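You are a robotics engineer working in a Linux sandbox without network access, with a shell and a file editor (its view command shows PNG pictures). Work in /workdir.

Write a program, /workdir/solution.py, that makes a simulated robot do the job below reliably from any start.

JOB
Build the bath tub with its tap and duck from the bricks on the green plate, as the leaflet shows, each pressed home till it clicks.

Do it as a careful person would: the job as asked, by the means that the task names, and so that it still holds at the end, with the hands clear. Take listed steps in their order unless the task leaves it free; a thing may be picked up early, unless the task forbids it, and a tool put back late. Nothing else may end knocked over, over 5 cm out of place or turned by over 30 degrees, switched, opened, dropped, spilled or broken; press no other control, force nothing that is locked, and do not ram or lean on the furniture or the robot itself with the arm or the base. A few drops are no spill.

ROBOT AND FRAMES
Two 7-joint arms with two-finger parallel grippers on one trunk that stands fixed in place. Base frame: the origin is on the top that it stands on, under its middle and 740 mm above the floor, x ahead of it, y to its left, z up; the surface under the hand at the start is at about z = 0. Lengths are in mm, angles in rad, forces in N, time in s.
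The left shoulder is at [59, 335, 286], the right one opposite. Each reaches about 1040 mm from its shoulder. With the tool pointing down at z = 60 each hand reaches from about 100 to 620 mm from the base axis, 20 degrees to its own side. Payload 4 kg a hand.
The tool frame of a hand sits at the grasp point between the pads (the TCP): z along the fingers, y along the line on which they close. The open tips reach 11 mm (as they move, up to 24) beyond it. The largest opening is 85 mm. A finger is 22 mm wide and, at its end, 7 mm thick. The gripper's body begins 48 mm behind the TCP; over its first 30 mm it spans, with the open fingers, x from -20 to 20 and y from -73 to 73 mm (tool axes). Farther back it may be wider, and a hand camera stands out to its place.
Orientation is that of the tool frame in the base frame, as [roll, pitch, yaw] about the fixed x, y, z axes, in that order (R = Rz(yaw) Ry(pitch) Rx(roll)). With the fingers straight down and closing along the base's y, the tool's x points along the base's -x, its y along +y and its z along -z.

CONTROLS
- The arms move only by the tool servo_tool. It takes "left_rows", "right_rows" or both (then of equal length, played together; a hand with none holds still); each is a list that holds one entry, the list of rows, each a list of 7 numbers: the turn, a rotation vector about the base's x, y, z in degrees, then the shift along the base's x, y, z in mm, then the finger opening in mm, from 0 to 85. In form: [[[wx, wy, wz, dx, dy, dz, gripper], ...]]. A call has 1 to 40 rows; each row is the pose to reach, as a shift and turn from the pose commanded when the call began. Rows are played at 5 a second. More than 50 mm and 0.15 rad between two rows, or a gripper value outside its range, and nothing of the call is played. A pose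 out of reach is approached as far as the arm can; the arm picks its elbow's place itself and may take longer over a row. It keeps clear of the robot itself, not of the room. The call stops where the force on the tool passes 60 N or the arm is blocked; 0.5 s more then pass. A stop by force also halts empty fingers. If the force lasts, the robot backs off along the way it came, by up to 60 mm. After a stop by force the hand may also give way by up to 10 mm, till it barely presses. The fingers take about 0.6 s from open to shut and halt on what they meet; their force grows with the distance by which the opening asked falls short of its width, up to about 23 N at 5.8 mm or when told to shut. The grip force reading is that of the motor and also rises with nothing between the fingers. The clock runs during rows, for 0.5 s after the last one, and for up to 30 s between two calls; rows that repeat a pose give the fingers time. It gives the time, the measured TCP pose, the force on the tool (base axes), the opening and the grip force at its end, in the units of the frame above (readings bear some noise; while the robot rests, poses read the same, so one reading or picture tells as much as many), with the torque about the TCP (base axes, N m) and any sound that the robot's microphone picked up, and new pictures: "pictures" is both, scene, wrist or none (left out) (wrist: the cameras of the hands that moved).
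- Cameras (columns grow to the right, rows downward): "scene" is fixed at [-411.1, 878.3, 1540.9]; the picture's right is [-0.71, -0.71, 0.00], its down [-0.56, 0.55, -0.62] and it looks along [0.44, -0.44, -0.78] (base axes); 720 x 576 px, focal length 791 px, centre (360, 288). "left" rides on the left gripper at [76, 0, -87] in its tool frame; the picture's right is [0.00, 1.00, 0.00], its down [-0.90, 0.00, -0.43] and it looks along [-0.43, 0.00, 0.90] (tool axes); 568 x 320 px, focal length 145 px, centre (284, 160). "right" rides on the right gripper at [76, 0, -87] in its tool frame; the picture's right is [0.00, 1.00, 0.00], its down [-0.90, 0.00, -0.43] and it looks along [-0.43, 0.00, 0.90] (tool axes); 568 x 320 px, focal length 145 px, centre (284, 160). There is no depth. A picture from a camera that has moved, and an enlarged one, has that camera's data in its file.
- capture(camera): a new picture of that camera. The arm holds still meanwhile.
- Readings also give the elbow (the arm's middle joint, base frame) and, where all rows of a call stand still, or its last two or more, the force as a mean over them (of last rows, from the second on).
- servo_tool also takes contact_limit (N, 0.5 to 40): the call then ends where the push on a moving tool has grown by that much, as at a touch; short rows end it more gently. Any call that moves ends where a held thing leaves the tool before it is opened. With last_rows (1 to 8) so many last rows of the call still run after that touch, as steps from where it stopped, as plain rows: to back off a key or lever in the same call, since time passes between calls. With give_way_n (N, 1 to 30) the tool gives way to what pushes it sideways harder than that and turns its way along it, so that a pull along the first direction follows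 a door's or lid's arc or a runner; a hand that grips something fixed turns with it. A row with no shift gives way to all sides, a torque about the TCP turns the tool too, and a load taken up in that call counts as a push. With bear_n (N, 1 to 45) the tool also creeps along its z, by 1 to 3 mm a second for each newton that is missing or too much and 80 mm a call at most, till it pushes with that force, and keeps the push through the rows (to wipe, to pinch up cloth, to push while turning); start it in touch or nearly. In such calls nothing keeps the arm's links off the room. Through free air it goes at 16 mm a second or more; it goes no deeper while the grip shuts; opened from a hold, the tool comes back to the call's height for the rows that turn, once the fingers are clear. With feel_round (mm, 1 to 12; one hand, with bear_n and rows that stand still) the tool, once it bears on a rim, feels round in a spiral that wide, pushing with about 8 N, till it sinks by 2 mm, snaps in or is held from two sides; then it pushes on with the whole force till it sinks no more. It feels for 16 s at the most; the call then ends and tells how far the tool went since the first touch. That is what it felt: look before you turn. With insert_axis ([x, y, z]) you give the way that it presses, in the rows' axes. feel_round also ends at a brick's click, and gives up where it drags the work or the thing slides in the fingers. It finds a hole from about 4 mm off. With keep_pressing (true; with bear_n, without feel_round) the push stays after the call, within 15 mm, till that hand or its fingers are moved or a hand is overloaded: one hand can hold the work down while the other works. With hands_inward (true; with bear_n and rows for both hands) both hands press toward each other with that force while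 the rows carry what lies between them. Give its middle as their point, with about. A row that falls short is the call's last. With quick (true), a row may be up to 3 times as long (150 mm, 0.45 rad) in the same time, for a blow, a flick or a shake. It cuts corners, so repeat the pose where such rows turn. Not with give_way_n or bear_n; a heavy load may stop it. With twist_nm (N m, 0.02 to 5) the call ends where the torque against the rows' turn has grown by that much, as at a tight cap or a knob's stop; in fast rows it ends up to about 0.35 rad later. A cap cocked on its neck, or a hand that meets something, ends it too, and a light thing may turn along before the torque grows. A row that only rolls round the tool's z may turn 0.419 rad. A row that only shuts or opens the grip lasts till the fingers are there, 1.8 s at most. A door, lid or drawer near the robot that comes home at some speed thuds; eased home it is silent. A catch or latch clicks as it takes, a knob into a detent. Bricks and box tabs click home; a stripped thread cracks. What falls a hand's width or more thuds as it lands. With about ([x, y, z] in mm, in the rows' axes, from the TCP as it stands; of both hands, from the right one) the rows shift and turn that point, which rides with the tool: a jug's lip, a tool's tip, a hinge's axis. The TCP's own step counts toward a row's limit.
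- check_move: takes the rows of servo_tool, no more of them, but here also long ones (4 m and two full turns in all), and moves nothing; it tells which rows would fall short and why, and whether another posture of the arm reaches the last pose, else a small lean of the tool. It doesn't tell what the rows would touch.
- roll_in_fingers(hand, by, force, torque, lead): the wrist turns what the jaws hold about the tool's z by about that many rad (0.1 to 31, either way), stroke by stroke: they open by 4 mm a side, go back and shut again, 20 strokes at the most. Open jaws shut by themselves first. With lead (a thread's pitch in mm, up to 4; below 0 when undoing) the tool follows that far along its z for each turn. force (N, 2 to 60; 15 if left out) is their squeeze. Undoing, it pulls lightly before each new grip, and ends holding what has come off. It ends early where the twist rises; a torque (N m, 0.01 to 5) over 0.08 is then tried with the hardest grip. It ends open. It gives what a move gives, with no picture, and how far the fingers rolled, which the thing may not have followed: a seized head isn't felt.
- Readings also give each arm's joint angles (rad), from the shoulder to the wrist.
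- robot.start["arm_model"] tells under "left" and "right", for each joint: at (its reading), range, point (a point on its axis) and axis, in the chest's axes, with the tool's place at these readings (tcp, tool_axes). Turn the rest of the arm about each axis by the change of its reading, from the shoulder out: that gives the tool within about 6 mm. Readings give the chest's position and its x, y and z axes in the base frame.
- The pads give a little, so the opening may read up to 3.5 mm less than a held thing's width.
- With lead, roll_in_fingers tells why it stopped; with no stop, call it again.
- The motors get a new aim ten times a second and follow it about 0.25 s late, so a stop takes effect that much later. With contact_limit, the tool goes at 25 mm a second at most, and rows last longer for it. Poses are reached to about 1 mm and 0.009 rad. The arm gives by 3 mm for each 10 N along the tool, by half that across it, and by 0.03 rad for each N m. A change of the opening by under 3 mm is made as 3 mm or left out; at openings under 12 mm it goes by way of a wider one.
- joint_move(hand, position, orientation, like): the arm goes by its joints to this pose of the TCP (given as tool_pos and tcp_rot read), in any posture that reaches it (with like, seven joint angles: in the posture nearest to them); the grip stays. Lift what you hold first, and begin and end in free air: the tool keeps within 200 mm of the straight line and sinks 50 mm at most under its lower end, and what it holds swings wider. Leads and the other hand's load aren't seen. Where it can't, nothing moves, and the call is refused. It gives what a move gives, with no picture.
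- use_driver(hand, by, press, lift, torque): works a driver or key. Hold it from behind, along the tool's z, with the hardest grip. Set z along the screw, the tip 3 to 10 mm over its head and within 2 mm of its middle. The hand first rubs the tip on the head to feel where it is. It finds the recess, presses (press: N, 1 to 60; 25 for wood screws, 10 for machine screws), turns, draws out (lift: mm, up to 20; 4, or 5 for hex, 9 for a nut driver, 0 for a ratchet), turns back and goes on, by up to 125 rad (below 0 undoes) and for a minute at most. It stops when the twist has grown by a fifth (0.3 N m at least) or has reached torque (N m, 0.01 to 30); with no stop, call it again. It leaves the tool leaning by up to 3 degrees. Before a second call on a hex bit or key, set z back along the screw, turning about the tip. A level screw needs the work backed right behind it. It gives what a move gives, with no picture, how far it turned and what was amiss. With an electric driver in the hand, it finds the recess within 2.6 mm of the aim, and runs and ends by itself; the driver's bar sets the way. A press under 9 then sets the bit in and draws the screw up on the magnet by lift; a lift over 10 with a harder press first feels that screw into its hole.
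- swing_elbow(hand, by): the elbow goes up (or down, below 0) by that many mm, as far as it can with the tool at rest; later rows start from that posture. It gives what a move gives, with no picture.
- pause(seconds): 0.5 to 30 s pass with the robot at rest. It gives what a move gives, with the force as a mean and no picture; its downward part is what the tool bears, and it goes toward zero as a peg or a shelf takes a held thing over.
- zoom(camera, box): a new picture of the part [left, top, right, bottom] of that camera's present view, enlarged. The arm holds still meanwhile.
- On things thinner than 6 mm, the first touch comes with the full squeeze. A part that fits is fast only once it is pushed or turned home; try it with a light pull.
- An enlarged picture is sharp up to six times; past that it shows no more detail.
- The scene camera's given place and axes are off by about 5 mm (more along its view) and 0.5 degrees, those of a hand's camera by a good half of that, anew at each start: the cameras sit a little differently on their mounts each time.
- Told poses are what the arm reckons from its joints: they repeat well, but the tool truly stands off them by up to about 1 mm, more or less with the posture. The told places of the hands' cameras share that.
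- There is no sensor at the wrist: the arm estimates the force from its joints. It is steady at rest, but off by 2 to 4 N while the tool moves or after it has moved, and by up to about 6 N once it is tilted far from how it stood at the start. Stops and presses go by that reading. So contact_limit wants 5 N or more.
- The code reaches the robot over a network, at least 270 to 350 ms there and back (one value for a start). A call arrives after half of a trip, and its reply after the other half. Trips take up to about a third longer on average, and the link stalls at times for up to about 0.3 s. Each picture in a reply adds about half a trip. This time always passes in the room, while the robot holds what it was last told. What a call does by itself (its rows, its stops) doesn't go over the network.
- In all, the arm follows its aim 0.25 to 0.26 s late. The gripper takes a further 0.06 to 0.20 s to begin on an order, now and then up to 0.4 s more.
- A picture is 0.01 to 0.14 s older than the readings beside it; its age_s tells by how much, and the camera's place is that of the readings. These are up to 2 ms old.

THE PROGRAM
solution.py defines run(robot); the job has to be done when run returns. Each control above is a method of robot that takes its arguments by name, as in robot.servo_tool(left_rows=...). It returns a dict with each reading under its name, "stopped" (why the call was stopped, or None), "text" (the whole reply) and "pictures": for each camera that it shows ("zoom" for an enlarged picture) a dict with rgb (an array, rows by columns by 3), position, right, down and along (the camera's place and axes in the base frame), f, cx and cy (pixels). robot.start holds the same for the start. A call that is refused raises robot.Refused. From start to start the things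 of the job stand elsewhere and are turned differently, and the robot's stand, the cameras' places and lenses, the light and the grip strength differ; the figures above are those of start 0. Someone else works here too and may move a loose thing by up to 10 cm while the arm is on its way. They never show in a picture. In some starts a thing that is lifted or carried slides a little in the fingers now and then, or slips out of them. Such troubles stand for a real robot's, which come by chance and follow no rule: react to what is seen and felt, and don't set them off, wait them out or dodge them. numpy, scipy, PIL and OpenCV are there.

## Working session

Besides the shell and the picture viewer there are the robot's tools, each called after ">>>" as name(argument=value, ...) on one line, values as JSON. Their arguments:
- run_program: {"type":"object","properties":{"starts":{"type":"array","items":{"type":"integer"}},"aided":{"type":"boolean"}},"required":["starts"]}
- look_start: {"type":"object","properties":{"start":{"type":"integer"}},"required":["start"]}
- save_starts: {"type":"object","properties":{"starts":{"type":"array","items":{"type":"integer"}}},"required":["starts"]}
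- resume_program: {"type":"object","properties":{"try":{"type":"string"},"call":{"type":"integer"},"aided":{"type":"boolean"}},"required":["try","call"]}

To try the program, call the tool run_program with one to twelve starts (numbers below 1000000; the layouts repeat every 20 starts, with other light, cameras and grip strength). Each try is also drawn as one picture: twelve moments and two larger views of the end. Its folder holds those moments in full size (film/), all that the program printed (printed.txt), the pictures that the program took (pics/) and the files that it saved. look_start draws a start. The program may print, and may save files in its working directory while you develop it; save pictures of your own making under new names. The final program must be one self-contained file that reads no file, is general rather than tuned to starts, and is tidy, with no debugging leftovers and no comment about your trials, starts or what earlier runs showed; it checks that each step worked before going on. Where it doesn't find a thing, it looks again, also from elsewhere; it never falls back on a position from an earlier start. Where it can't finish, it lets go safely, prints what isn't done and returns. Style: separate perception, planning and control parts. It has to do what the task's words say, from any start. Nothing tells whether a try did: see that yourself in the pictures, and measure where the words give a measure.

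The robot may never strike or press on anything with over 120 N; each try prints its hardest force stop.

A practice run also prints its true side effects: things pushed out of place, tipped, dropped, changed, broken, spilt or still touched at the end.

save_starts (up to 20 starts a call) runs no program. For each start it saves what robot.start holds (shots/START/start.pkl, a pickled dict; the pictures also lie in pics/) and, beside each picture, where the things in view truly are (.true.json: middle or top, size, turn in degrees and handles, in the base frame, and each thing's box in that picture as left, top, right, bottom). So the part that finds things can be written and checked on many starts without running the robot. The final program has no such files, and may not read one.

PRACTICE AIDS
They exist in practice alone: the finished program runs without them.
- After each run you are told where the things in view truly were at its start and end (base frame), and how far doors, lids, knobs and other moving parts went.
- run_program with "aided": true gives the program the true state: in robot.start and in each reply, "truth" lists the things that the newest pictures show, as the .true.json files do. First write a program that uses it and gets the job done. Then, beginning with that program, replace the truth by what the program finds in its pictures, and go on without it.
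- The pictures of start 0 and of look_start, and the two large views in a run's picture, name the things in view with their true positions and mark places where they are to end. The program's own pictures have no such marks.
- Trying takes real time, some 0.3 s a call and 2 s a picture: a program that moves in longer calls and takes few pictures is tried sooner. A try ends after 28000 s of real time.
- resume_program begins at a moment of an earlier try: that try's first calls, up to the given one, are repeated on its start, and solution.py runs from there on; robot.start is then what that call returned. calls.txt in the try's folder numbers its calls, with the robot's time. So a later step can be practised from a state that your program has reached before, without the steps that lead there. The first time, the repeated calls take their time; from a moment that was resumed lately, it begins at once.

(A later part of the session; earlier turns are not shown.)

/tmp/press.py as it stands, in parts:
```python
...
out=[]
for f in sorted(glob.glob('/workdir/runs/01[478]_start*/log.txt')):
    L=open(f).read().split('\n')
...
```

>>> run_program(starts=[300,301,302,304,306,309,312,314,316,317])

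```text
start 300: the program ran to its end; ended at 817 s after 468 calls; force stops 0; side effects: none; picture: runs/019_start300/film.png
truly, at the start (base frame, mm): green base plate middle [343.0, 77.0, 11.0], turned 111.0 degrees; pink round brick middle [352.0, 457.0, 12.0], turned -102.0 degrees; pink round brick middle [281.0, -112.0, 18.0], turned 137.0 degrees; white two-by-eight brick middle [415.0, -252.0, 18.0], turned 127.0 degrees; white two-by-four brick middle [319.0, 245.0, 18.0], turned 92.0 degrees; white two-by-two brick middle [429.0, 218.0, 18.0], turned 70.0 degrees; white two-by-four brick middle [318.0, -328.0, 18.0], turned -5.0 degrees; light blue two-by-four building plate middle [318.0, -186.0, 11.0], turned 91.0 degrees; light blue two-by-four building plate middle [484.0, 364.0, 11.0], turned -73.0 degrees; grey round brick middle [186.0, 173.0, 12.0], turned 88.0 degrees; grey round brick middle [262.0, -246.0, 18.0], turned 30.0 degrees; grey two-by-three building plate middle [236.0, 314.0, 11.0], turned 92.0 degrees; yellow two-by-three brick middle [409.0, 322.0, 18.0], turned 128.0 degrees; yellow two-by-two brick middle [185.0, 239.0, 12.0], turned 12.0 degrees; brick tub leaflet middle [626.0, 305.0, 133.0], turned -91.0 degrees; purple t-shirt middle [626.0, -272.0, 31.0], its own corners (two of the hem, then the upper outer ends) [[594.0, -283.0, 9.0], [620.0, -290.0, 1.0], [684.0, -358.0, 1.0], [599.0, -172.0, 2.0]], the middle of its top edge [670.0, -255.0, 2.0], 21% lying open
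truly, at the end (base frame, mm): green base plate middle [332.0, 74.0, 11.0], turned 111.0 degrees; pink round brick middle [349.0, 30.0, 24.0], turned -159.0 degrees; pink round brick middle [315.0, 119.0, 24.0], turned 111.0 degrees; white two-by-eight brick middle [332.0, 75.0, 43.0], turned -69.0 degrees; white two-by-four brick middle [349.0, 30.0, 63.0], turned 111.0 degrees; white two-by-two brick middle [332.0, 75.0, 63.0], turned 111.0 degrees; white two-by-four brick middle [315.0, 119.0, 63.0], turned -69.0 degrees; light blue two-by-four building plate middle [315.0, 119.0, 75.0], turned 111.0 degrees; light blue two-by-four building plate middle [338.0, 60.0, 75.0], turned 111.0 degrees; grey round brick middle [355.0, 15.0, 101.0], turned 111.0 degrees; grey round brick middle [355.0, 15.0, 82.0], turned 21.0 degrees; grey two-by-three building plate middle [352.0, 22.0, 114.0], turned 111.0 degrees; yellow two-by-three brick middle [318.0, 112.0, 88.0], turned 111.0 degrees; orange two-by-three building plate middle [323.0, 97.0, 101.0], turned 111.0 degrees; yellow two-by-two brick middle [321.0, 104.0, 114.0], turned 21.0 degrees
The bath tub is built.

start 301: the program ran to its end; ended at 880 s after 537 calls; force stops 0; side effects: none; picture: runs/019_start301/film.png
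truly, at the start (base frame, mm): green base plate middle [409.0, 97.0, 11.0], turned 169.0 degrees; pink round brick middle [293.0, 528.0, 12.0], turned 93.0 degrees; pink round brick middle [183.0, -185.0, 12.0], turned 1.0 degrees; white two-by-eight brick middle [439.0, -136.0, 18.0], turned 3.0 degrees; white two-by-four brick middle [338.0, 251.0, 18.0], turned 38.0 degrees; white two-by-two brick middle [309.0, 327.0, 18.0], turned -9.0 degrees; white two-by-four brick middle [328.0, -274.0, 16.0], turned -31.0 degrees; light blue two-by-four building plate middle [321.0, -42.0, 11.0], turned 88.0 degrees; light blue two-by-four building plate middle [475.0, 465.0, 11.0], turned -116.0 degrees; grey round brick middle [218.0, 348.0, 16.0], turned -176.0 degrees; grey round brick middle [229.0, -237.0, 18.0], turned 98.0 degrees; grey two-by-three building plate middle [172.0, 437.0, 5.0], turned -11.0 degrees; yellow two-by-three brick middle [372.0, 480.0, 15.0], turned -71.0 degrees; orange two-by-three building plate middle [239.0, -127.0, 11.0], turned -10.0 degrees; yellow two-by-two brick middle [258.0, 136.0, 18.0], turned -99.0 degrees; purple t-shirt middle [626.0, -172.0, 31.0], its own corners (two of the hem, then the upper outer ends) [[594.0, -183.0, 9.0], [620.0, -190.0, 1.0], [684.0, -258.0, 1.0], [599.0, -72.0, 2.0]], the middle of its top edge [670.0, -155.0, 2.0], 21% lying open
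truly, at the end (base frame, mm): green base plate middle [404.0, 101.0, 11.0], turned 169.0 degrees; pink round brick middle [357.0, 110.0, 24.0], turned -11.0 degrees; pink round brick middle [451.0, 92.0, 24.0], turned 79.0 degrees; white two-by-eight brick middle [404.0, 101.0, 43.0], turned -11.0 degrees; white two-by-four brick middle [357.0, 110.0, 63.0], turned -11.0 degrees; white two-by-two brick middle [404.0, 101.0, 63.0], turned -11.0 degrees; white two-by-four brick middle [451.0, 92.0, 63.0], turned -11.0 degrees; light blue two-by-four building plate middle [451.0, 92.0, 75.0], turned 169.0 degrees; light blue two-by-four building plate middle [388.0, 104.0, 75.0], turned 169.0 degrees; grey round brick middle [341.0, 113.0, 101.0], turned 169.0 degrees; grey round brick middle [341.0, 113.0, 82.0], turned 79.0 degrees; grey two-by-three building plate middle [349.0, 111.0, 114.0], turned -11.0 degrees; yellow two-by-three brick middle [444.0, 93.0, 88.0], turned 169.0 degrees; orange two-by-three building plate middle [428.0, 96.0, 101.0], turned -11.0 degrees; yellow two-by-two brick middle [436.0, 95.0, 114.0], turned 169.0 degrees
The bath tub is built.

start 302: the program ran to its end; ended at 834 s after 469 calls; force stops 0; side effects: none; picture: runs/019_start302/film.png
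truly, at the start (base frame, mm): green base plate middle [402.0, 40.0, 11.0], turned 163.0 degrees; pink round brick middle [411.0, 426.0, 12.0], turned 24.0 degrees; pink round brick middle [327.0, -159.0, 18.0], turned 141.0 degrees; white two-by-eight brick middle [406.0, -195.0, 18.0], turned 112.0 degrees; white two-by-four brick middle [433.0, 185.0, 18.0], turned 101.0 degrees; white two-by-two brick middle [344.0, 165.0, 18.0], turned 122.0 degrees; white two-by-four brick middle [334.0, -426.0, 12.0], turned -8.0 degrees; light blue two-by-four building plate middle [460.0, 308.0, 11.0], turned 92.0 degrees; grey round brick middle [119.0, 190.0, 12.0], turned -105.0 degrees; grey round brick middle [231.0, -308.0, 16.0], turned 88.0 degrees; grey two-by-three building plate middle [169.0, 277.0, 5.0], turned 41.0 degrees; yellow two-by-three brick middle [316.0, 417.0, 12.0], turned -136.0 degrees; orange two-by-three building plate middle [276.0, -240.0, 11.0], turned -97.0 degrees; yellow two-by-two brick middle [242.0, 123.0, 18.0], turned -97.0 degrees; brick tub leaflet middle [628.0, 316.0, 133.0], turned -90.0 degrees; purple t-shirt middle [626.0, -272.0, 31.0], its own corners (two of the hem, then the upper outer ends) [[594.0, -283.0, 9.0], [620.0, -290.0, 1.0], [684.0, -358.0, 1.0], [599.0, -172.0, 2.0]], the middle of its top edge [670.0, -255.0, 2.0], 21% lying open
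truly, at the end (base frame, mm): green base plate middle [398.0, 40.0, 11.0], turned 162.0 degrees; pink round brick middle [352.0, 55.0, 24.0], turned -108.0 degrees; pink round brick middle [443.0, 25.0, 24.0], turned -108.0 degrees; white two-by-eight brick middle [398.0, 40.0, 43.0], turned 162.0 degrees; white two-by-four brick middle [352.0, 55.0, 63.0], turned 162.0 degrees; white two-by-two brick middle [398.0, 40.0, 63.0], turned 162.0 degrees; white two-by-four brick middle [443.0, 25.0, 63.0], turned -18.0 degrees; light blue two-by-four building plate middle [443.0, 25.0, 75.0], turned 162.0 degrees; light blue two-by-four building plate middle [382.0, 45.0, 75.0], turned -18.0 degrees; grey round brick middle [337.0, 59.0, 82.0], turned -108.0 degrees; grey round brick middle [337.0, 59.0, 101.0], turned 72.0 degrees; grey two-by-three building plate middle [344.0, 57.0, 114.0], turned -18.0 degrees; yellow two-by-three brick middle [435.0, 27.0, 88.0], turned 162.0 degrees; orange two-by-three building plate middle [420.0, 32.0, 101.0], turned -18.0 degrees; yellow two-by-two brick middle [428.0, 30.0, 114.0], turned -18.0 degrees
The bath tub is built.

start 304: the program ran to its end; ended at 766 s after 435 calls; force stops 0; side effects: none; picture: runs/019_start304/film.png
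truly, at the start (base frame, mm): green base plate middle [339.0, 52.0, 11.0], turned -41.0 degrees; pink round brick middle [280.0, 424.0, 12.0], turned 75.0 degrees; pink round brick middle [216.0, -176.0, 15.0], turned -167.0 degrees; white two-by-eight brick middle [460.0, -234.0, 18.0], turned -93.0 degrees; white two-by-four brick middle [326.0, 205.0, 18.0], turned 173.0 degrees; white two-by-two brick middle [416.0, 234.0, 18.0], turned 44.0 degrees; white two-by-four brick middle [217.0, -408.0, 12.0], turned 143.0 degrees; light blue two-by-four building plate middle [358.0, -144.0, 11.0], turned -173.0 degrees; light blue two-by-four building plate middle [488.0, 316.0, 11.0], turned -95.0 degrees; grey round brick middle [257.0, 242.0, 18.0], turned 92.0 degrees; grey round brick middle [331.0, -397.0, 12.0], turned -124.0 degrees; grey two-by-three building plate middle [179.0, 330.0, 5.0], turned 4.0 degrees; yellow two-by-three brick middle [278.0, 332.0, 18.0], turned -6.0 degrees; orange two-by-three building plate middle [259.0, -284.0, 11.0], turned 4.0 degrees; yellow two-by-two brick middle [186.0, 107.0, 12.0], turned 89.0 degrees; brick tub leaflet middle [625.0, 336.0, 133.0], turned -89.0 degrees
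truly, at the end (base frame, mm): green base plate middle [332.0, 53.0, 11.0], turned -39.0 degrees; pink round brick middle [295.0, 84.0, 24.0], turned 51.0 degrees; pink round brick middle [369.0, 23.0, 24.0], turned -129.0 degrees; white two-by-eight brick middle [332.0, 53.0, 43.0], turned -39.0 degrees; white two-by-four brick middle [369.0, 23.0, 63.0], turned 141.0 degrees; white two-by-two brick middle [332.0, 53.0, 63.0], turned 51.0 degrees; white two-by-four brick middle [295.0, 84.0, 63.0], turned -40.0 degrees; light blue two-by-four building plate middle [295.0, 84.0, 75.0], turned 140.0 degrees; light blue two-by-four building plate middle [345.0, 43.0, 76.0], turned 140.0 degrees; grey round brick middle [382.0, 12.0, 101.0], turned 141.0 degrees; grey round brick middle [382.0, 12.0, 82.0], turned -130.0 degrees; grey two-by-three building plate middle [376.0, 17.0, 114.0], turned -39.0 degrees; yellow two-by-three brick middle [301.0, 78.0, 88.0], turned 140.0 degrees; orange two-by-three building plate middle [314.0, 68.0, 101.0], turned -40.0 degrees; yellow two-by-two brick middle [308.0, 73.0, 114.0], turned 50.0 degrees
The bath tub is built.

start 306: the program ran to its end; ended at 2521 s after 1343 calls; force stops 0; side effects: none; picture: runs/019_start306/film.png
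truly, at the start (base frame, mm): green base plate middle [406.0, -16.0, 11.0], turned -32.0 degrees; pink round brick middle [292.0, 303.0, 18.0], turned 4.0 degrees; pink round brick middle [198.0, -131.0, 12.0], turned -171.0 degrees; white two-by-eight brick middle [430.0, -278.0, 18.0], turned 165.0 degrees; white two-by-four brick middle [373.0, 161.0, 18.0], turned -107.0 degrees; white two-by-two brick middle [437.0, 199.0, 18.0], turned 74.0 degrees; white two-by-four brick middle [319.0, -280.0, 18.0], turned 87.0 degrees; light blue two-by-four building plate middle [318.0, -186.0, 11.0], turned 91.0 degrees; light blue two-by-four building plate middle [450.0, 309.0, 11.0], turned 91.0 degrees; grey round brick middle [241.0, 137.0, 18.0], turned 134.0 degrees; grey round brick middle [303.0, -367.0, 15.0], turned -21.0 degrees; grey two-by-three building plate middle [158.0, 315.0, 5.0], turned 136.0 degrees; yellow two-by-three brick middle [370.0, 380.0, 15.0], turned -122.0 degrees; orange two-by-three building plate middle [220.0, -285.0, 10.0], turned 33.0 degrees; yellow two-by-two brick middle [200.0, 36.0, 12.0], turned 11.0 degrees; purple t-shirt middle [626.0, -272.0, 31.0], its own corners (two of the hem, then the upper outer ends) [[594.0, -283.0, 9.0], [620.0, -290.0, 1.0], [684.0, -358.0, 1.0], [599.0, -172.0, 2.0]], the middle of its top edge [670.0, -255.0, 2.0], 21% lying open
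truly, at the end (base frame, mm): green base plate middle [403.0, -18.0, 11.0], turned -32.0 degrees; pink round brick middle [444.0, -44.0, 24.0], turned 58.0 degrees; pink round brick middle [362.0, 7.0, 24.0], turned 148.0 degrees; white two-by-eight brick middle [403.0, -18.0, 43.0], turned 148.0 degrees; white two-by-four brick middle [362.0, 7.0, 63.0], turned 148.0 degrees; white two-by-two brick middle [403.0, -18.0, 63.0], turned 58.0 degrees; white two-by-four brick middle [444.0, -44.0, 63.0], turned 148.0 degrees; light blue two-by-four building plate middle [389.0, -10.0, 75.0], turned 148.0 degrees; light blue two-by-four building plate middle [444.0, -44.0, 75.0], turned 148.0 degrees; grey round brick middle [349.0, 16.0, 82.0], turned -122.0 degrees; grey round brick middle [305.0, -232.0, 22.0], turned -73.0 degrees; grey two-by-three building plate middle [158.0, 315.0, 5.0], turned 136.0 degrees; yellow two-by-three brick middle [370.0, 380.0, 15.0], turned -122.0 degrees; orange two-by-three building plate middle [220.0, -285.0, 10.0], turned 33.0 degrees; yellow two-by-two brick middle [200.0, 36.0, 12.0], turned 11.0 degrees
Not done (it would not go home). Still to be built in: grey round brick, grey 2x3 plate, yellow 2x3 brick, orange 2x3 plate, yellow 2x2 brick.

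start 309: the program ran to its end; ended at 818 s after 484 calls; force stops 0; side effects: none; picture: runs/019_start309/film.png
truly, at the start (base frame, mm): green base plate middle [244.0, 30.0, 11.0], turned -27.0 degrees; pink round brick middle [379.0, 500.0, 12.0], turned -136.0 degrees; pink round brick middle [199.0, -131.0, 18.0], turned 24.0 degrees; white two-by-eight brick middle [403.0, -151.0, 18.0], turned 106.0 degrees; white two-by-four brick middle [367.0, 220.0, 18.0], turned -71.0 degrees; white two-by-two brick middle [305.0, 274.0, 18.0], turned -132.0 degrees; white two-by-four brick middle [293.0, -282.0, 18.0], turned 159.0 degrees; light blue two-by-four building plate middle [301.0, -109.0, 11.0], turned -146.0 degrees; light blue two-by-four building plate middle [430.0, 368.0, 11.0], turned -114.0 degrees; grey round brick middle [200.0, 273.0, 18.0], turned 5.0 degrees; grey round brick middle [157.0, -243.0, 12.0], turned 104.0 degrees; grey two-by-three building plate middle [160.0, 376.0, 9.0], turned 111.0 degrees; yellow two-by-three brick middle [274.0, 441.0, 12.0], turned 101.0 degrees; orange two-by-three building plate middle [165.0, -348.0, 5.0], turned -146.0 degrees; yellow two-by-two brick middle [164.0, 178.0, 16.0], turned -31.0 degrees; purple t-shirt middle [576.0, -222.0, 31.0], its own corners (two of the hem, then the upper outer ends) [[544.0, -233.0, 9.0], [570.0, -240.0, 1.0], [634.0, -308.0, 1.0], [549.0, -122.0, 2.0]], the middle of its top edge [620.0, -205.0, 2.0], 21% lying open
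truly, at the end (base frame, mm): green base plate middle [241.0, 32.0, 11.0], turned -26.0 degrees; pink round brick middle [284.0, 11.0, 24.0], turned 154.0 degrees; pink round brick middle [198.0, 53.0, 24.0], turned 64.0 degrees; white two-by-eight brick middle [241.0, 32.0, 43.0], turned 154.0 degrees; white two-by-four brick middle [198.0, 53.0, 63.0], turned -26.0 degrees; white two-by-two brick middle [241.0, 32.0, 63.0], turned 154.0 degrees; white two-by-four brick middle [284.0, 11.0, 63.0], turned 154.0 degrees; light blue two-by-four building plate middle [255.0, 25.0, 75.0], turned 154.0 degrees; light blue two-by-four building plate middle [198.0, 53.0, 75.0], turned 154.0 degrees; grey round brick middle [298.0, 5.0, 101.0], turned 64.0 degrees; grey round brick middle [298.0, 5.0, 82.0], turned 154.0 degrees; grey two-by-three building plate middle [291.0, 8.0, 114.0], turned 154.0 degrees; yellow two-by-three brick middle [205.0, 50.0, 88.0], turned -26.0 degrees; orange two-by-three building plate middle [219.0, 43.0, 101.0], turned 154.0 degrees; yellow two-by-two brick middle [212.0, 46.0, 114.0], turned -26.0 degrees; brick tub leaflet middle [576.0, 409.0, 133.0], turned -90.0 degrees
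The bath tub is built.

start 312: the program ran to its end; ended at 747 s after 433 calls; force stops 0; side effects: none; picture: runs/019_start312/film.png
truly, at the start (base frame, mm): green base plate middle [354.0, 41.0, 11.0], turned 160.0 degrees; pink round brick middle [311.0, 498.0, 12.0], turned -144.0 degrees; pink round brick middle [332.0, -76.0, 18.0], turned 28.0 degrees; white two-by-eight brick middle [409.0, -169.0, 18.0], turned -101.0 degrees; white two-by-four brick middle [319.0, 295.0, 18.0], turned 92.0 degrees; white two-by-two brick middle [428.0, 223.0, 18.0], turned 130.0 degrees; white two-by-four brick middle [360.0, -341.0, 12.0], turned 0.0 degrees; light blue two-by-four building plate middle [177.0, -138.0, 5.0], turned -83.0 degrees; light blue two-by-four building plate middle [473.0, 420.0, 10.0], turned 12.0 degrees; grey round brick middle [218.0, 294.0, 16.0], turned -9.0 degrees; grey round brick middle [214.0, -356.0, 12.0], turned 44.0 degrees; grey two-by-three building plate middle [192.0, 483.0, 5.0], turned 20.0 degrees; yellow two-by-three brick middle [271.0, 380.0, 18.0], turned -24.0 degrees; orange two-by-three building plate middle [330.0, -239.0, 11.0], turned -178.0 degrees; yellow two-by-two brick middle [234.0, 203.0, 18.0], turned 101.0 degrees; play board middle [360.0, 50.0, 3.0], turned -90.0 degrees
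truly, at the end (base frame, mm): green base plate middle [353.0, 44.0, 11.0], turned 160.0 degrees; pink round brick middle [308.0, 61.0, 24.0], turned 160.0 degrees; pink round brick middle [398.0, 28.0, 24.0], turned 70.0 degrees; white two-by-eight brick middle [353.0, 44.0, 43.0], turned -20.0 degrees; white two-by-four brick middle [308.0, 61.0, 63.0], turned 160.0 degrees; white two-by-two brick middle [353.0, 44.0, 63.0], turned 70.0 degrees; white two-by-four brick middle [399.0, 28.0, 63.0], turned -20.0 degrees; light blue two-by-four building plate middle [368.0, 39.0, 75.0], turned -20.0 degrees; light blue two-by-four building plate middle [308.0, 61.0, 75.0], turned -20.0 degrees; grey round brick middle [414.0, 23.0, 101.0], turned 70.0 degrees; grey round brick middle [414.0, 23.0, 82.0], turned 70.0 degrees; grey two-by-three building plate middle [406.0, 26.0, 114.0], turned -20.0 degrees; yellow two-by-three brick middle [316.0, 58.0, 88.0], turned -20.0 degrees; orange two-by-three building plate middle [331.0, 53.0, 101.0], turned 160.0 degrees; yellow two-by-two brick middle [323.0, 55.0, 114.0], turned 160.0 degrees
The bath tub is built.

start 314: the program ran to its end; ended at 934 s after 561 calls; force stops 0; side effects: none; picture: runs/019_start314/film.png
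truly, at the start (base frame, mm): green base plate middle [401.0, -2.0, 11.0], turned -172.0 degrees; pink round brick middle [358.0, 415.0, 12.0], turned -65.0 degrees; pink round brick middle [219.0, -101.0, 15.0], turned 19.0 degrees; white two-by-eight brick middle [381.0, -214.0, 18.0], turned 92.0 degrees; white two-by-four brick middle [330.0, 165.0, 18.0], turned 88.0 degrees; white two-by-two brick middle [435.0, 223.0, 18.0], turned -14.0 degrees; white two-by-four brick middle [349.0, -347.0, 18.0], turned 119.0 degrees; light blue two-by-four building plate middle [318.0, -186.0, 11.0], turned 91.0 degrees; light blue two-by-four building plate middle [450.0, 309.0, 11.0], turned 91.0 degrees; grey round brick middle [250.0, 87.0, 18.0], turned 42.0 degrees; grey round brick middle [203.0, -406.0, 12.0], turned -95.0 degrees; grey two-by-three building plate middle [160.0, 285.0, 5.0], turned -114.0 degrees; yellow two-by-three brick middle [268.0, 421.0, 12.0], turned 99.0 degrees; orange two-by-three building plate middle [222.0, -280.0, 11.0], turned 18.0 degrees; yellow two-by-two brick middle [245.0, 140.0, 18.0], turned -77.0 degrees; purple t-shirt middle [626.0, -272.0, 31.0], its own corners (two of the hem, then the upper outer ends) [[594.0, -283.0, 9.0], [620.0, -290.0, 1.0], [684.0, -358.0, 1.0], [599.0, -172.0, 2.0]], the middle of its top edge [670.0, -255.0, 2.0], 21% lying open
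truly, at the end (base frame, mm): green base plate middle [396.0, 0.0, 11.0], turned -173.0 degrees; pink round brick middle [348.0, -6.0, 24.0], turned -173.0 degrees; pink round brick middle [443.0, 5.0, 24.0], turned 7.0 degrees; white two-by-eight brick middle [396.0, -1.0, 43.0], turned -173.0 degrees; white two-by-four brick middle [444.0, 5.0, 63.0], turned 7.0 degrees; white two-by-two brick middle [396.0, -1.0, 63.0], turned 7.0 degrees; white two-by-four brick middle [348.0, -6.0, 63.0], turned -173.0 degrees; light blue two-by-four building plate middle [380.0, -3.0, 75.0], turned 7.0 degrees; light blue two-by-four building plate middle [444.0, 5.0, 75.0], turned 7.0 degrees; grey round brick middle [332.0, -8.0, 82.0], turned 97.0 degrees; grey round brick middle [332.0, -8.0, 101.0], turned -83.0 degrees; grey two-by-three building plate middle [340.0, -7.0, 114.0], turned -173.0 degrees; yellow two-by-three brick middle [436.0, 4.0, 88.0], turned -173.0 degrees; orange two-by-three building plate middle [420.0, 2.0, 101.0], turned 7.0 degrees; yellow two-by-two brick middle [428.0, 3.0, 114.0], turned -173.0 degrees
The bath tub is built.

start 316: the program ran to its end; ended at 892 s after 554 calls; force stops 0; side effects: none; picture: runs/019_start316/film.png
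truly, at the start (base frame, mm): green base plate middle [349.0, 15.0, 11.0], turned -157.0 degrees; pink round brick middle [318.0, 421.0, 12.0], turned -175.0 degrees; pink round brick middle [233.0, -114.0, 18.0], turned -29.0 degrees; white two-by-eight brick middle [361.0, -211.0, 18.0], turned -46.0 degrees; white two-by-four brick middle [286.0, 146.0, 18.0], turned -157.0 degrees; white two-by-two brick middle [366.0, 171.0, 18.0], turned 76.0 degrees; white two-by-four brick middle [198.0, -240.0, 18.0], turned -73.0 degrees; light blue two-by-four building plate middle [156.0, -100.0, 9.0], turned 9.0 degrees; light blue two-by-four building plate middle [406.0, 330.0, 11.0], turned -137.0 degrees; grey round brick middle [147.0, 155.0, 12.0], turned 149.0 degrees; grey round brick middle [263.0, -247.0, 18.0], turned 92.0 degrees; grey two-by-three building plate middle [160.0, 355.0, 9.0], turned 123.0 degrees; yellow two-by-three brick middle [243.0, 413.0, 12.0], turned 22.0 degrees; orange two-by-three building plate middle [161.0, -421.0, 5.0], turned 73.0 degrees; yellow two-by-two brick middle [160.0, 74.0, 15.0], turned 58.0 degrees; brick tub leaflet middle [582.0, 312.0, 133.0], turned -91.0 degrees
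truly, at the end (base frame, mm): green base plate middle [345.0, 21.0, 11.0], turned -158.0 degrees; pink round brick middle [389.0, 39.0, 24.0], turned 112.0 degrees; pink round brick middle [300.0, 2.0, 24.0], turned -68.0 degrees; white two-by-eight brick middle [345.0, 20.0, 43.0], turned 22.0 degrees; white two-by-four brick middle [300.0, 2.0, 63.0], turned -158.0 degrees; white two-by-two brick middle [345.0, 20.0, 63.0], turned 112.0 degrees; white two-by-four brick middle [389.0, 39.0, 63.0], turned 22.0 degrees; light blue two-by-four building plate middle [389.0, 39.0, 75.0], turned 22.0 degrees; light blue two-by-four building plate middle [330.0, 14.0, 75.0], turned -158.0 degrees; grey round brick middle [286.0, -4.0, 101.0], turned 112.0 degrees; grey round brick middle [286.0, -4.0, 82.0], turned 112.0 degrees; grey two-by-three building plate middle [293.0, -1.0, 114.0], turned 22.0 degrees; yellow two-by-three brick middle [382.0, 36.0, 88.0], turned 22.0 degrees; orange two-by-three building plate middle [367.0, 30.0, 101.0], turned -158.0 degrees; yellow two-by-two brick middle [374.0, 33.0, 114.0], turned 22.0 degrees
The bath tub is built.

start 317: the program ran to its end; ended at 757 s after 450 calls; force stops 0; side effects: none; picture: runs/019_start317/film.png
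truly, at the start (base frame, mm): green base plate middle [356.0, 7.0, 11.0], turned -167.0 degrees; pink round brick middle [381.0, 378.0, 12.0], turned -168.0 degrees; pink round brick middle [178.0, -104.0, 12.0], turned -78.0 degrees; white two-by-eight brick middle [417.0, -238.0, 18.0], turned -134.0 degrees; white two-by-four brick middle [377.0, 170.0, 18.0], turned -110.0 degrees; white two-by-two brick middle [315.0, 162.0, 18.0], turned 59.0 degrees; white two-by-four brick middle [304.0, -367.0, 17.0], turned 83.0 degrees; light blue two-by-four building plate middle [284.0, -163.0, 11.0], turned 117.0 degrees; light blue two-by-four building plate middle [476.0, 317.0, 11.0], turned 68.0 degrees; grey round brick middle [219.0, 170.0, 15.0], turned 11.0 degrees; grey round brick middle [362.0, -359.0, 18.0], turned -6.0 degrees; grey two-by-three building plate middle [176.0, 296.0, 5.0], turned 60.0 degrees; yellow two-by-three brick middle [320.0, 415.0, 12.0], turned 112.0 degrees; orange two-by-three building plate middle [210.0, -216.0, 9.0], turned 7.0 degrees; yellow two-by-two brick middle [209.0, 0.0, 15.0], turned 22.0 degrees; purple t-shirt middle [626.0, -272.0, 31.0], its own corners (two of the hem, then the upper outer ends) [[594.0, -283.0, 9.0], [620.0, -290.0, 1.0], [684.0, -358.0, 1.0], [599.0, -172.0, 2.0]], the middle of its top edge [670.0, -255.0, 2.0], 21% lying open
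truly, at the end (base frame, mm): green base plate middle [352.0, -1.0, 11.0], turned -168.0 degrees; pink round brick middle [399.0, 9.0, 24.0], turned 102.0 degrees; pink round brick middle [305.0, -10.0, 24.0], turned -79.0 degrees; white two-by-eight brick middle [352.0, -1.0, 43.0], turned -168.0 degrees; white two-by-four brick middle [399.0, 9.0, 63.0], turned -169.0 degrees; white two-by-two brick middle [352.0, -1.0, 63.0], turned 11.0 degrees; white two-by-four brick middle [305.0, -10.0, 63.0], turned -168.0 degrees; light blue two-by-four building plate middle [305.0, -10.0, 75.0], turned -168.0 degrees; light blue two-by-four building plate middle [367.0, 3.0, 75.0], turned 11.0 degrees; grey round brick middle [414.0, 12.0, 101.0], turned 12.0 degrees; grey round brick middle [414.0, 12.0, 82.0], turned 12.0 degrees; grey two-by-three building plate middle [407.0, 10.0, 114.0], turned 12.0 degrees; yellow two-by-three brick middle [312.0, -9.0, 88.0], turned 11.0 degrees; orange two-by-three building plate middle [328.0, -5.0, 101.0], turned 11.0 degrees; yellow two-by-two brick middle [320.0, -7.0, 114.0], turned 11.0 degrees
The bath tub is built.
```

```bash
cd /workdir; python dev/sum.py 019 | cut -c1-1800; sed -i 's#runs/01\[478\]_start#runs/019_start#' /tmp/press.py; python /tmp/press.py; grep -c pop runs/019_*/log.txt
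```

```text
019_start300  m0.27 m0.35 V 0:LLssP!12 1:LLssP!13 2:RRssssPsF!21 3:RRssP!17 4:RRssP!10 5:RRsssP!19 6:LLssPsF!25 7:LLssP!22 8:LLsssP!18 9:RRssPsF!12 10:RRssP!12 11:LLssPsF!27 12:LLssP!17 <423: the base plate is not where it was> V 13:RRssP!17 END real 1123 cpu 44 t817
019_start301  m0.31 m0.16 V(grey 2x3 plate) V 0:LL <81: the pink round brick slipped out of the fingers> V(grey 2x3 plate) V 0:LLsssP!19 1:LLssP!11 2:LLssP!19 3:LLssP!20 4:RRssP!11 5:RRsssPsF!20 6:LLssPssssP!19 7:LLssP!26 8:LLssP!19 9:LLD 9:LLssssPsF!14 10:LLD 10:LLssP!18 11:LLsssP!14 12:LLssP!14 13:RRsssPsF!12 END real 1225 cpu 51 t880
019_start302  m0.24 m0.16 V 0:LL <64: the pink round brick slipped out of the fingers> V 0:LLssP!18 1:LLssP!14 2:L <127: the white 2x8 brick is not where it was> V 2:LLssP!21 3:LLssP!27 4:LLssP!11 5:RRssP!19 6:LLssP!23 7:LLssPsF!30 8:RRssP!17 9:LLD 9:LLssP!18 10:RRD 10:RRssP!16 11:LLssP!-0 12:LLssP!12 13:LLssP!17 END real 1101 cpu 40 t833
019_start304  m0.45 m0.51 V 0:LLssP!12 1:LLD 1:LLssP!13 2:LLssP!21 3:LLsssP!20 4:LLsssP!14 5:RRD 5:RRssP!16 6:LLssP!19 7:LLsssP!23 8:RRssP!16 9:RRssP!14 10:RRsssP!16 11:RRssP!17 12:LLssPsF!14 13:RRssP!12 END real 996 cpu 29 t766
019_start306  m0.33 m0.47 V 0:LLssP!12 1:RRssP!10 2:RRssP!18 3:RRssP!19 4:RRssP!10 5:LLssPsF!20 6:LLssP!18 7:LLsssPsF!20 8:RR <276: the grey round brick slipped out of the fingers> V(grey round brick) V(grey round brick) V(grey round brick) V(grey round brick) 8:RRssP!10 9:? <362: no grey round brick is to be had> V(grey round brick) V(grey round brick) V(grey round brick) V(grey round brick) 9:R <431: the grey 2x3 plate is not where it was> V(grey round brick) V(grey round brick) V(grey round brick) V(grey round brick) V(grey round brick) V(grey round brick) V(grey round brick) V(grey round brick) 9:? <559: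 no grey round brick is to be had> V(grey round brick) V(grey round brick) V(grey round brick) V(grey round brick) 9:R <627: the grey 2x3 plate is not where it was> V(grey round brick) V(grey round brick) V(grey round brick) V(grey round brick) V(grey round brick) V(grey round brick) V(grey round brick) V(grey round brick) 9:? <756: no grey round brick is to be had> V(grey round brick) V(grey round brick) V(grey round brick) V(grey round brick) 9:? <820: no grey round brick is to be had> V(grey round brick) V(grey round brick) V(grey round brick) V(grey round brick) V(grey round brick) V(grey round brick) V(grey round brick) V <952: the grey round brick is not where it was put> V(grey round brick) V(grey round brick) V(grey round brick) V <1020: the grey round brick is not where it was put> V(grey round brick) V(grey round brick) V(grey round brick) V(grey round brick) 9:? <1084: no grey round brick is to be had> V(grey round brick) V(grey round brick) V(grey round brick) V(grey round brick) V(grey round brick) V(grey round brick) V(grey round brick) V(grey round brick) 9:? <1213: no grey round brick is to be had> V(grey round brick) V(grey round brick) V(grey round 
019_start309  m0.90 m0.63 V 0:LLssP!11 1:LLsssP!11 2:LLssPssssPssF!26 3:LLssP!15 4:RRssP!12 5:RRssP!16 6:RRssP!20 7:LLD 7:LLssP!21 8:LLssP!17 9:RRssP!10 10:LLD 10:LLsssP!10 11:LLD 11:LLssP!20 12:LLD 12:LLssP!12 13:RRssPssssP!21 END real 1123 cpu 33 t818
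019_start312  m0.34 m0.53 V 0:RRssP!16 1:LLsssP!19 2:LLssP!22 3:RRssP!19 4:LLssP!12 5:LLsssPssssP!18 6:LLssP!22 7:LLssP!22 8:LLssP!15 9:RRssP!14 10:LLD 10:LLssP!16 11:LLD 11:LLssP!17 12:LLssP!18 13:RRssP!20 END real 1025 cpu 30 t747
019_start314  m0.37 m0.23 V 0:LLssP!18 1:LLsssP!11sFFF 2:LLssP!11FFF!11 3:RRssP!24 4:RRssPsF!22 5:RRsssP!22 6:RRssP!21 7:LLssP!24 8:LLssP!17 9:LLD 9:LLssPssF!23 10:RRD 10:RRssP!22 11:L <461: the yellow 2x3 brick is not where it was> V 11:LLD 11:LLssP!16 12:LLssP!17 13:LLssP!17 END real 1319 cpu 41 t934
019_start316  m0.45 m0.31 V 0:LLssP!12 1:LLssP!17 2:LLssP!17 3:LLsssP!16 4:LLssPsF!12 5:LLssPsF!23 6:LLssPsF!25 7:LLssPsssssP!21 8:LLssPsF!12 9:RRssP!12 10:RRD 10:RRssP!12 11:? <397: no yellow 2x3 brick is to be had> V 11:L <417: the yellow 2x3 brick is not where it was> V V 11:LLD 11:LLssP!16 12:RRD 12:RRsssssP!11 13:RRssP!18 END real 1252 cpu 61 t891
019_start317  m0.33 m0.39 V 0:LLsssP!15 1:LLsssP!11 2:RR <114: the fingers did not get hold of the white 2x8 brick> V 2:RRssP!22 3:RRsssP!23 4:RRsssP!20 5:RRssP!23 6:LLssP!20 7:LLssPsF!33 8:RRssP!19 9:RRssP!20 10:RRD 10:RRssP!12 11:LLsssP!22 12:LLssP!18 13:LLssP!11 END real 1052 cpu 34 t756
R, n, compression, dr, dt, Fr, Ft, Fz
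first grip step
   200 340 4 [ 4.1   0.05 -0.13 -0.39 -0.9  10.4 ] [0.5  0.46 0.98 0.7 ]
   340 400 26 [ 4.25  0.03  0.02 -0.96  0.16 10.22] [0.29 0.29 0.74 0.88]
   400 460 55 [ 4.22  0.03 -0.02 -0.93  0.13  8.95] [0.34 0.25 0.88 0.71]
   460 520 48 [ 4.2   0.08 -0.05 -0.82  0.1   7.92] [0.3  0.3  1.01 0.68]
   520 700 7 [ 4.53  0.38 -0.12 -1.09  0.23  7.63] [0.28 0.14 1.   0.64]
grip F>15
   200 340 4 [ 7.35  0.22  0.17 -1.93 -1.14 18.58] [0.42 0.29 0.65 0.37]
   340 400 43 [ 8.17  0.18  0.   -1.96  0.34 18.91] [0.28 0.24 0.75 0.94]
   400 460 93 [ 8.9   0.12 -0.12 -2.39  0.14 18.72] [0.32 0.31 1.2  1.05]
   460 520 66 [ 9.71  0.13 -0.05 -2.62  0.35 18.26] [0.35 0.25 1.49 0.9 ]
   520 700 16 [11.59  0.44 -0.14 -2.95  0.73 18.97] [0.4  0.14 0.96 0.69]
finger F>25
   340 400 3 [11.57 -0.06  0.12 -2.67  0.94 26.07] [0.33 0.14 1.56 1.19]
   400 460 5 [19.5  -0.95  0.33 -8.14 -0.51 40.4 ] [0.85 0.36 1.17 0.54]
   460 520 17 [21.6   0.6  -0.46 -6.87  1.05 39.54] [0.99 0.55 1.73 1.04]
eased
   200 340 4 [ 0.22 -0.95 -0.38 -0.23 -0.2   0.68] [0.64 0.33 0.65 0.13]
   340 400 31 [ 0.09 -0.6   0.06 -0.06  0.14  0.35] [0.38 0.4  1.01 0.73]
   400 460 62 [ 0.11 -0.61 -0.04  0.07  0.05  0.8 ] [0.44 0.32 0.87 0.95]
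   460 520 57 [ 0.11 -0.58 -0.02  0.27  0.03  0.74] [0.36 0.36 0.9  0.75]
   520 700 11 [ 0.   -0.5  -0.17  0.05  0.    0.03] [0.44 0.26 0.98 0.39]
runs/019_start300/log.txt:0
runs/019_start301/log.txt:0
runs/019_start302/log.txt:0
runs/019_start304/log.txt:0
runs/019_start306/log.txt:0
runs/019_start309/log.txt:0
runs/019_start312/log.txt:0
runs/019_start314/log.txt:1
runs/019_start316/log.txt:0
runs/019_start317/log.txt:0
```

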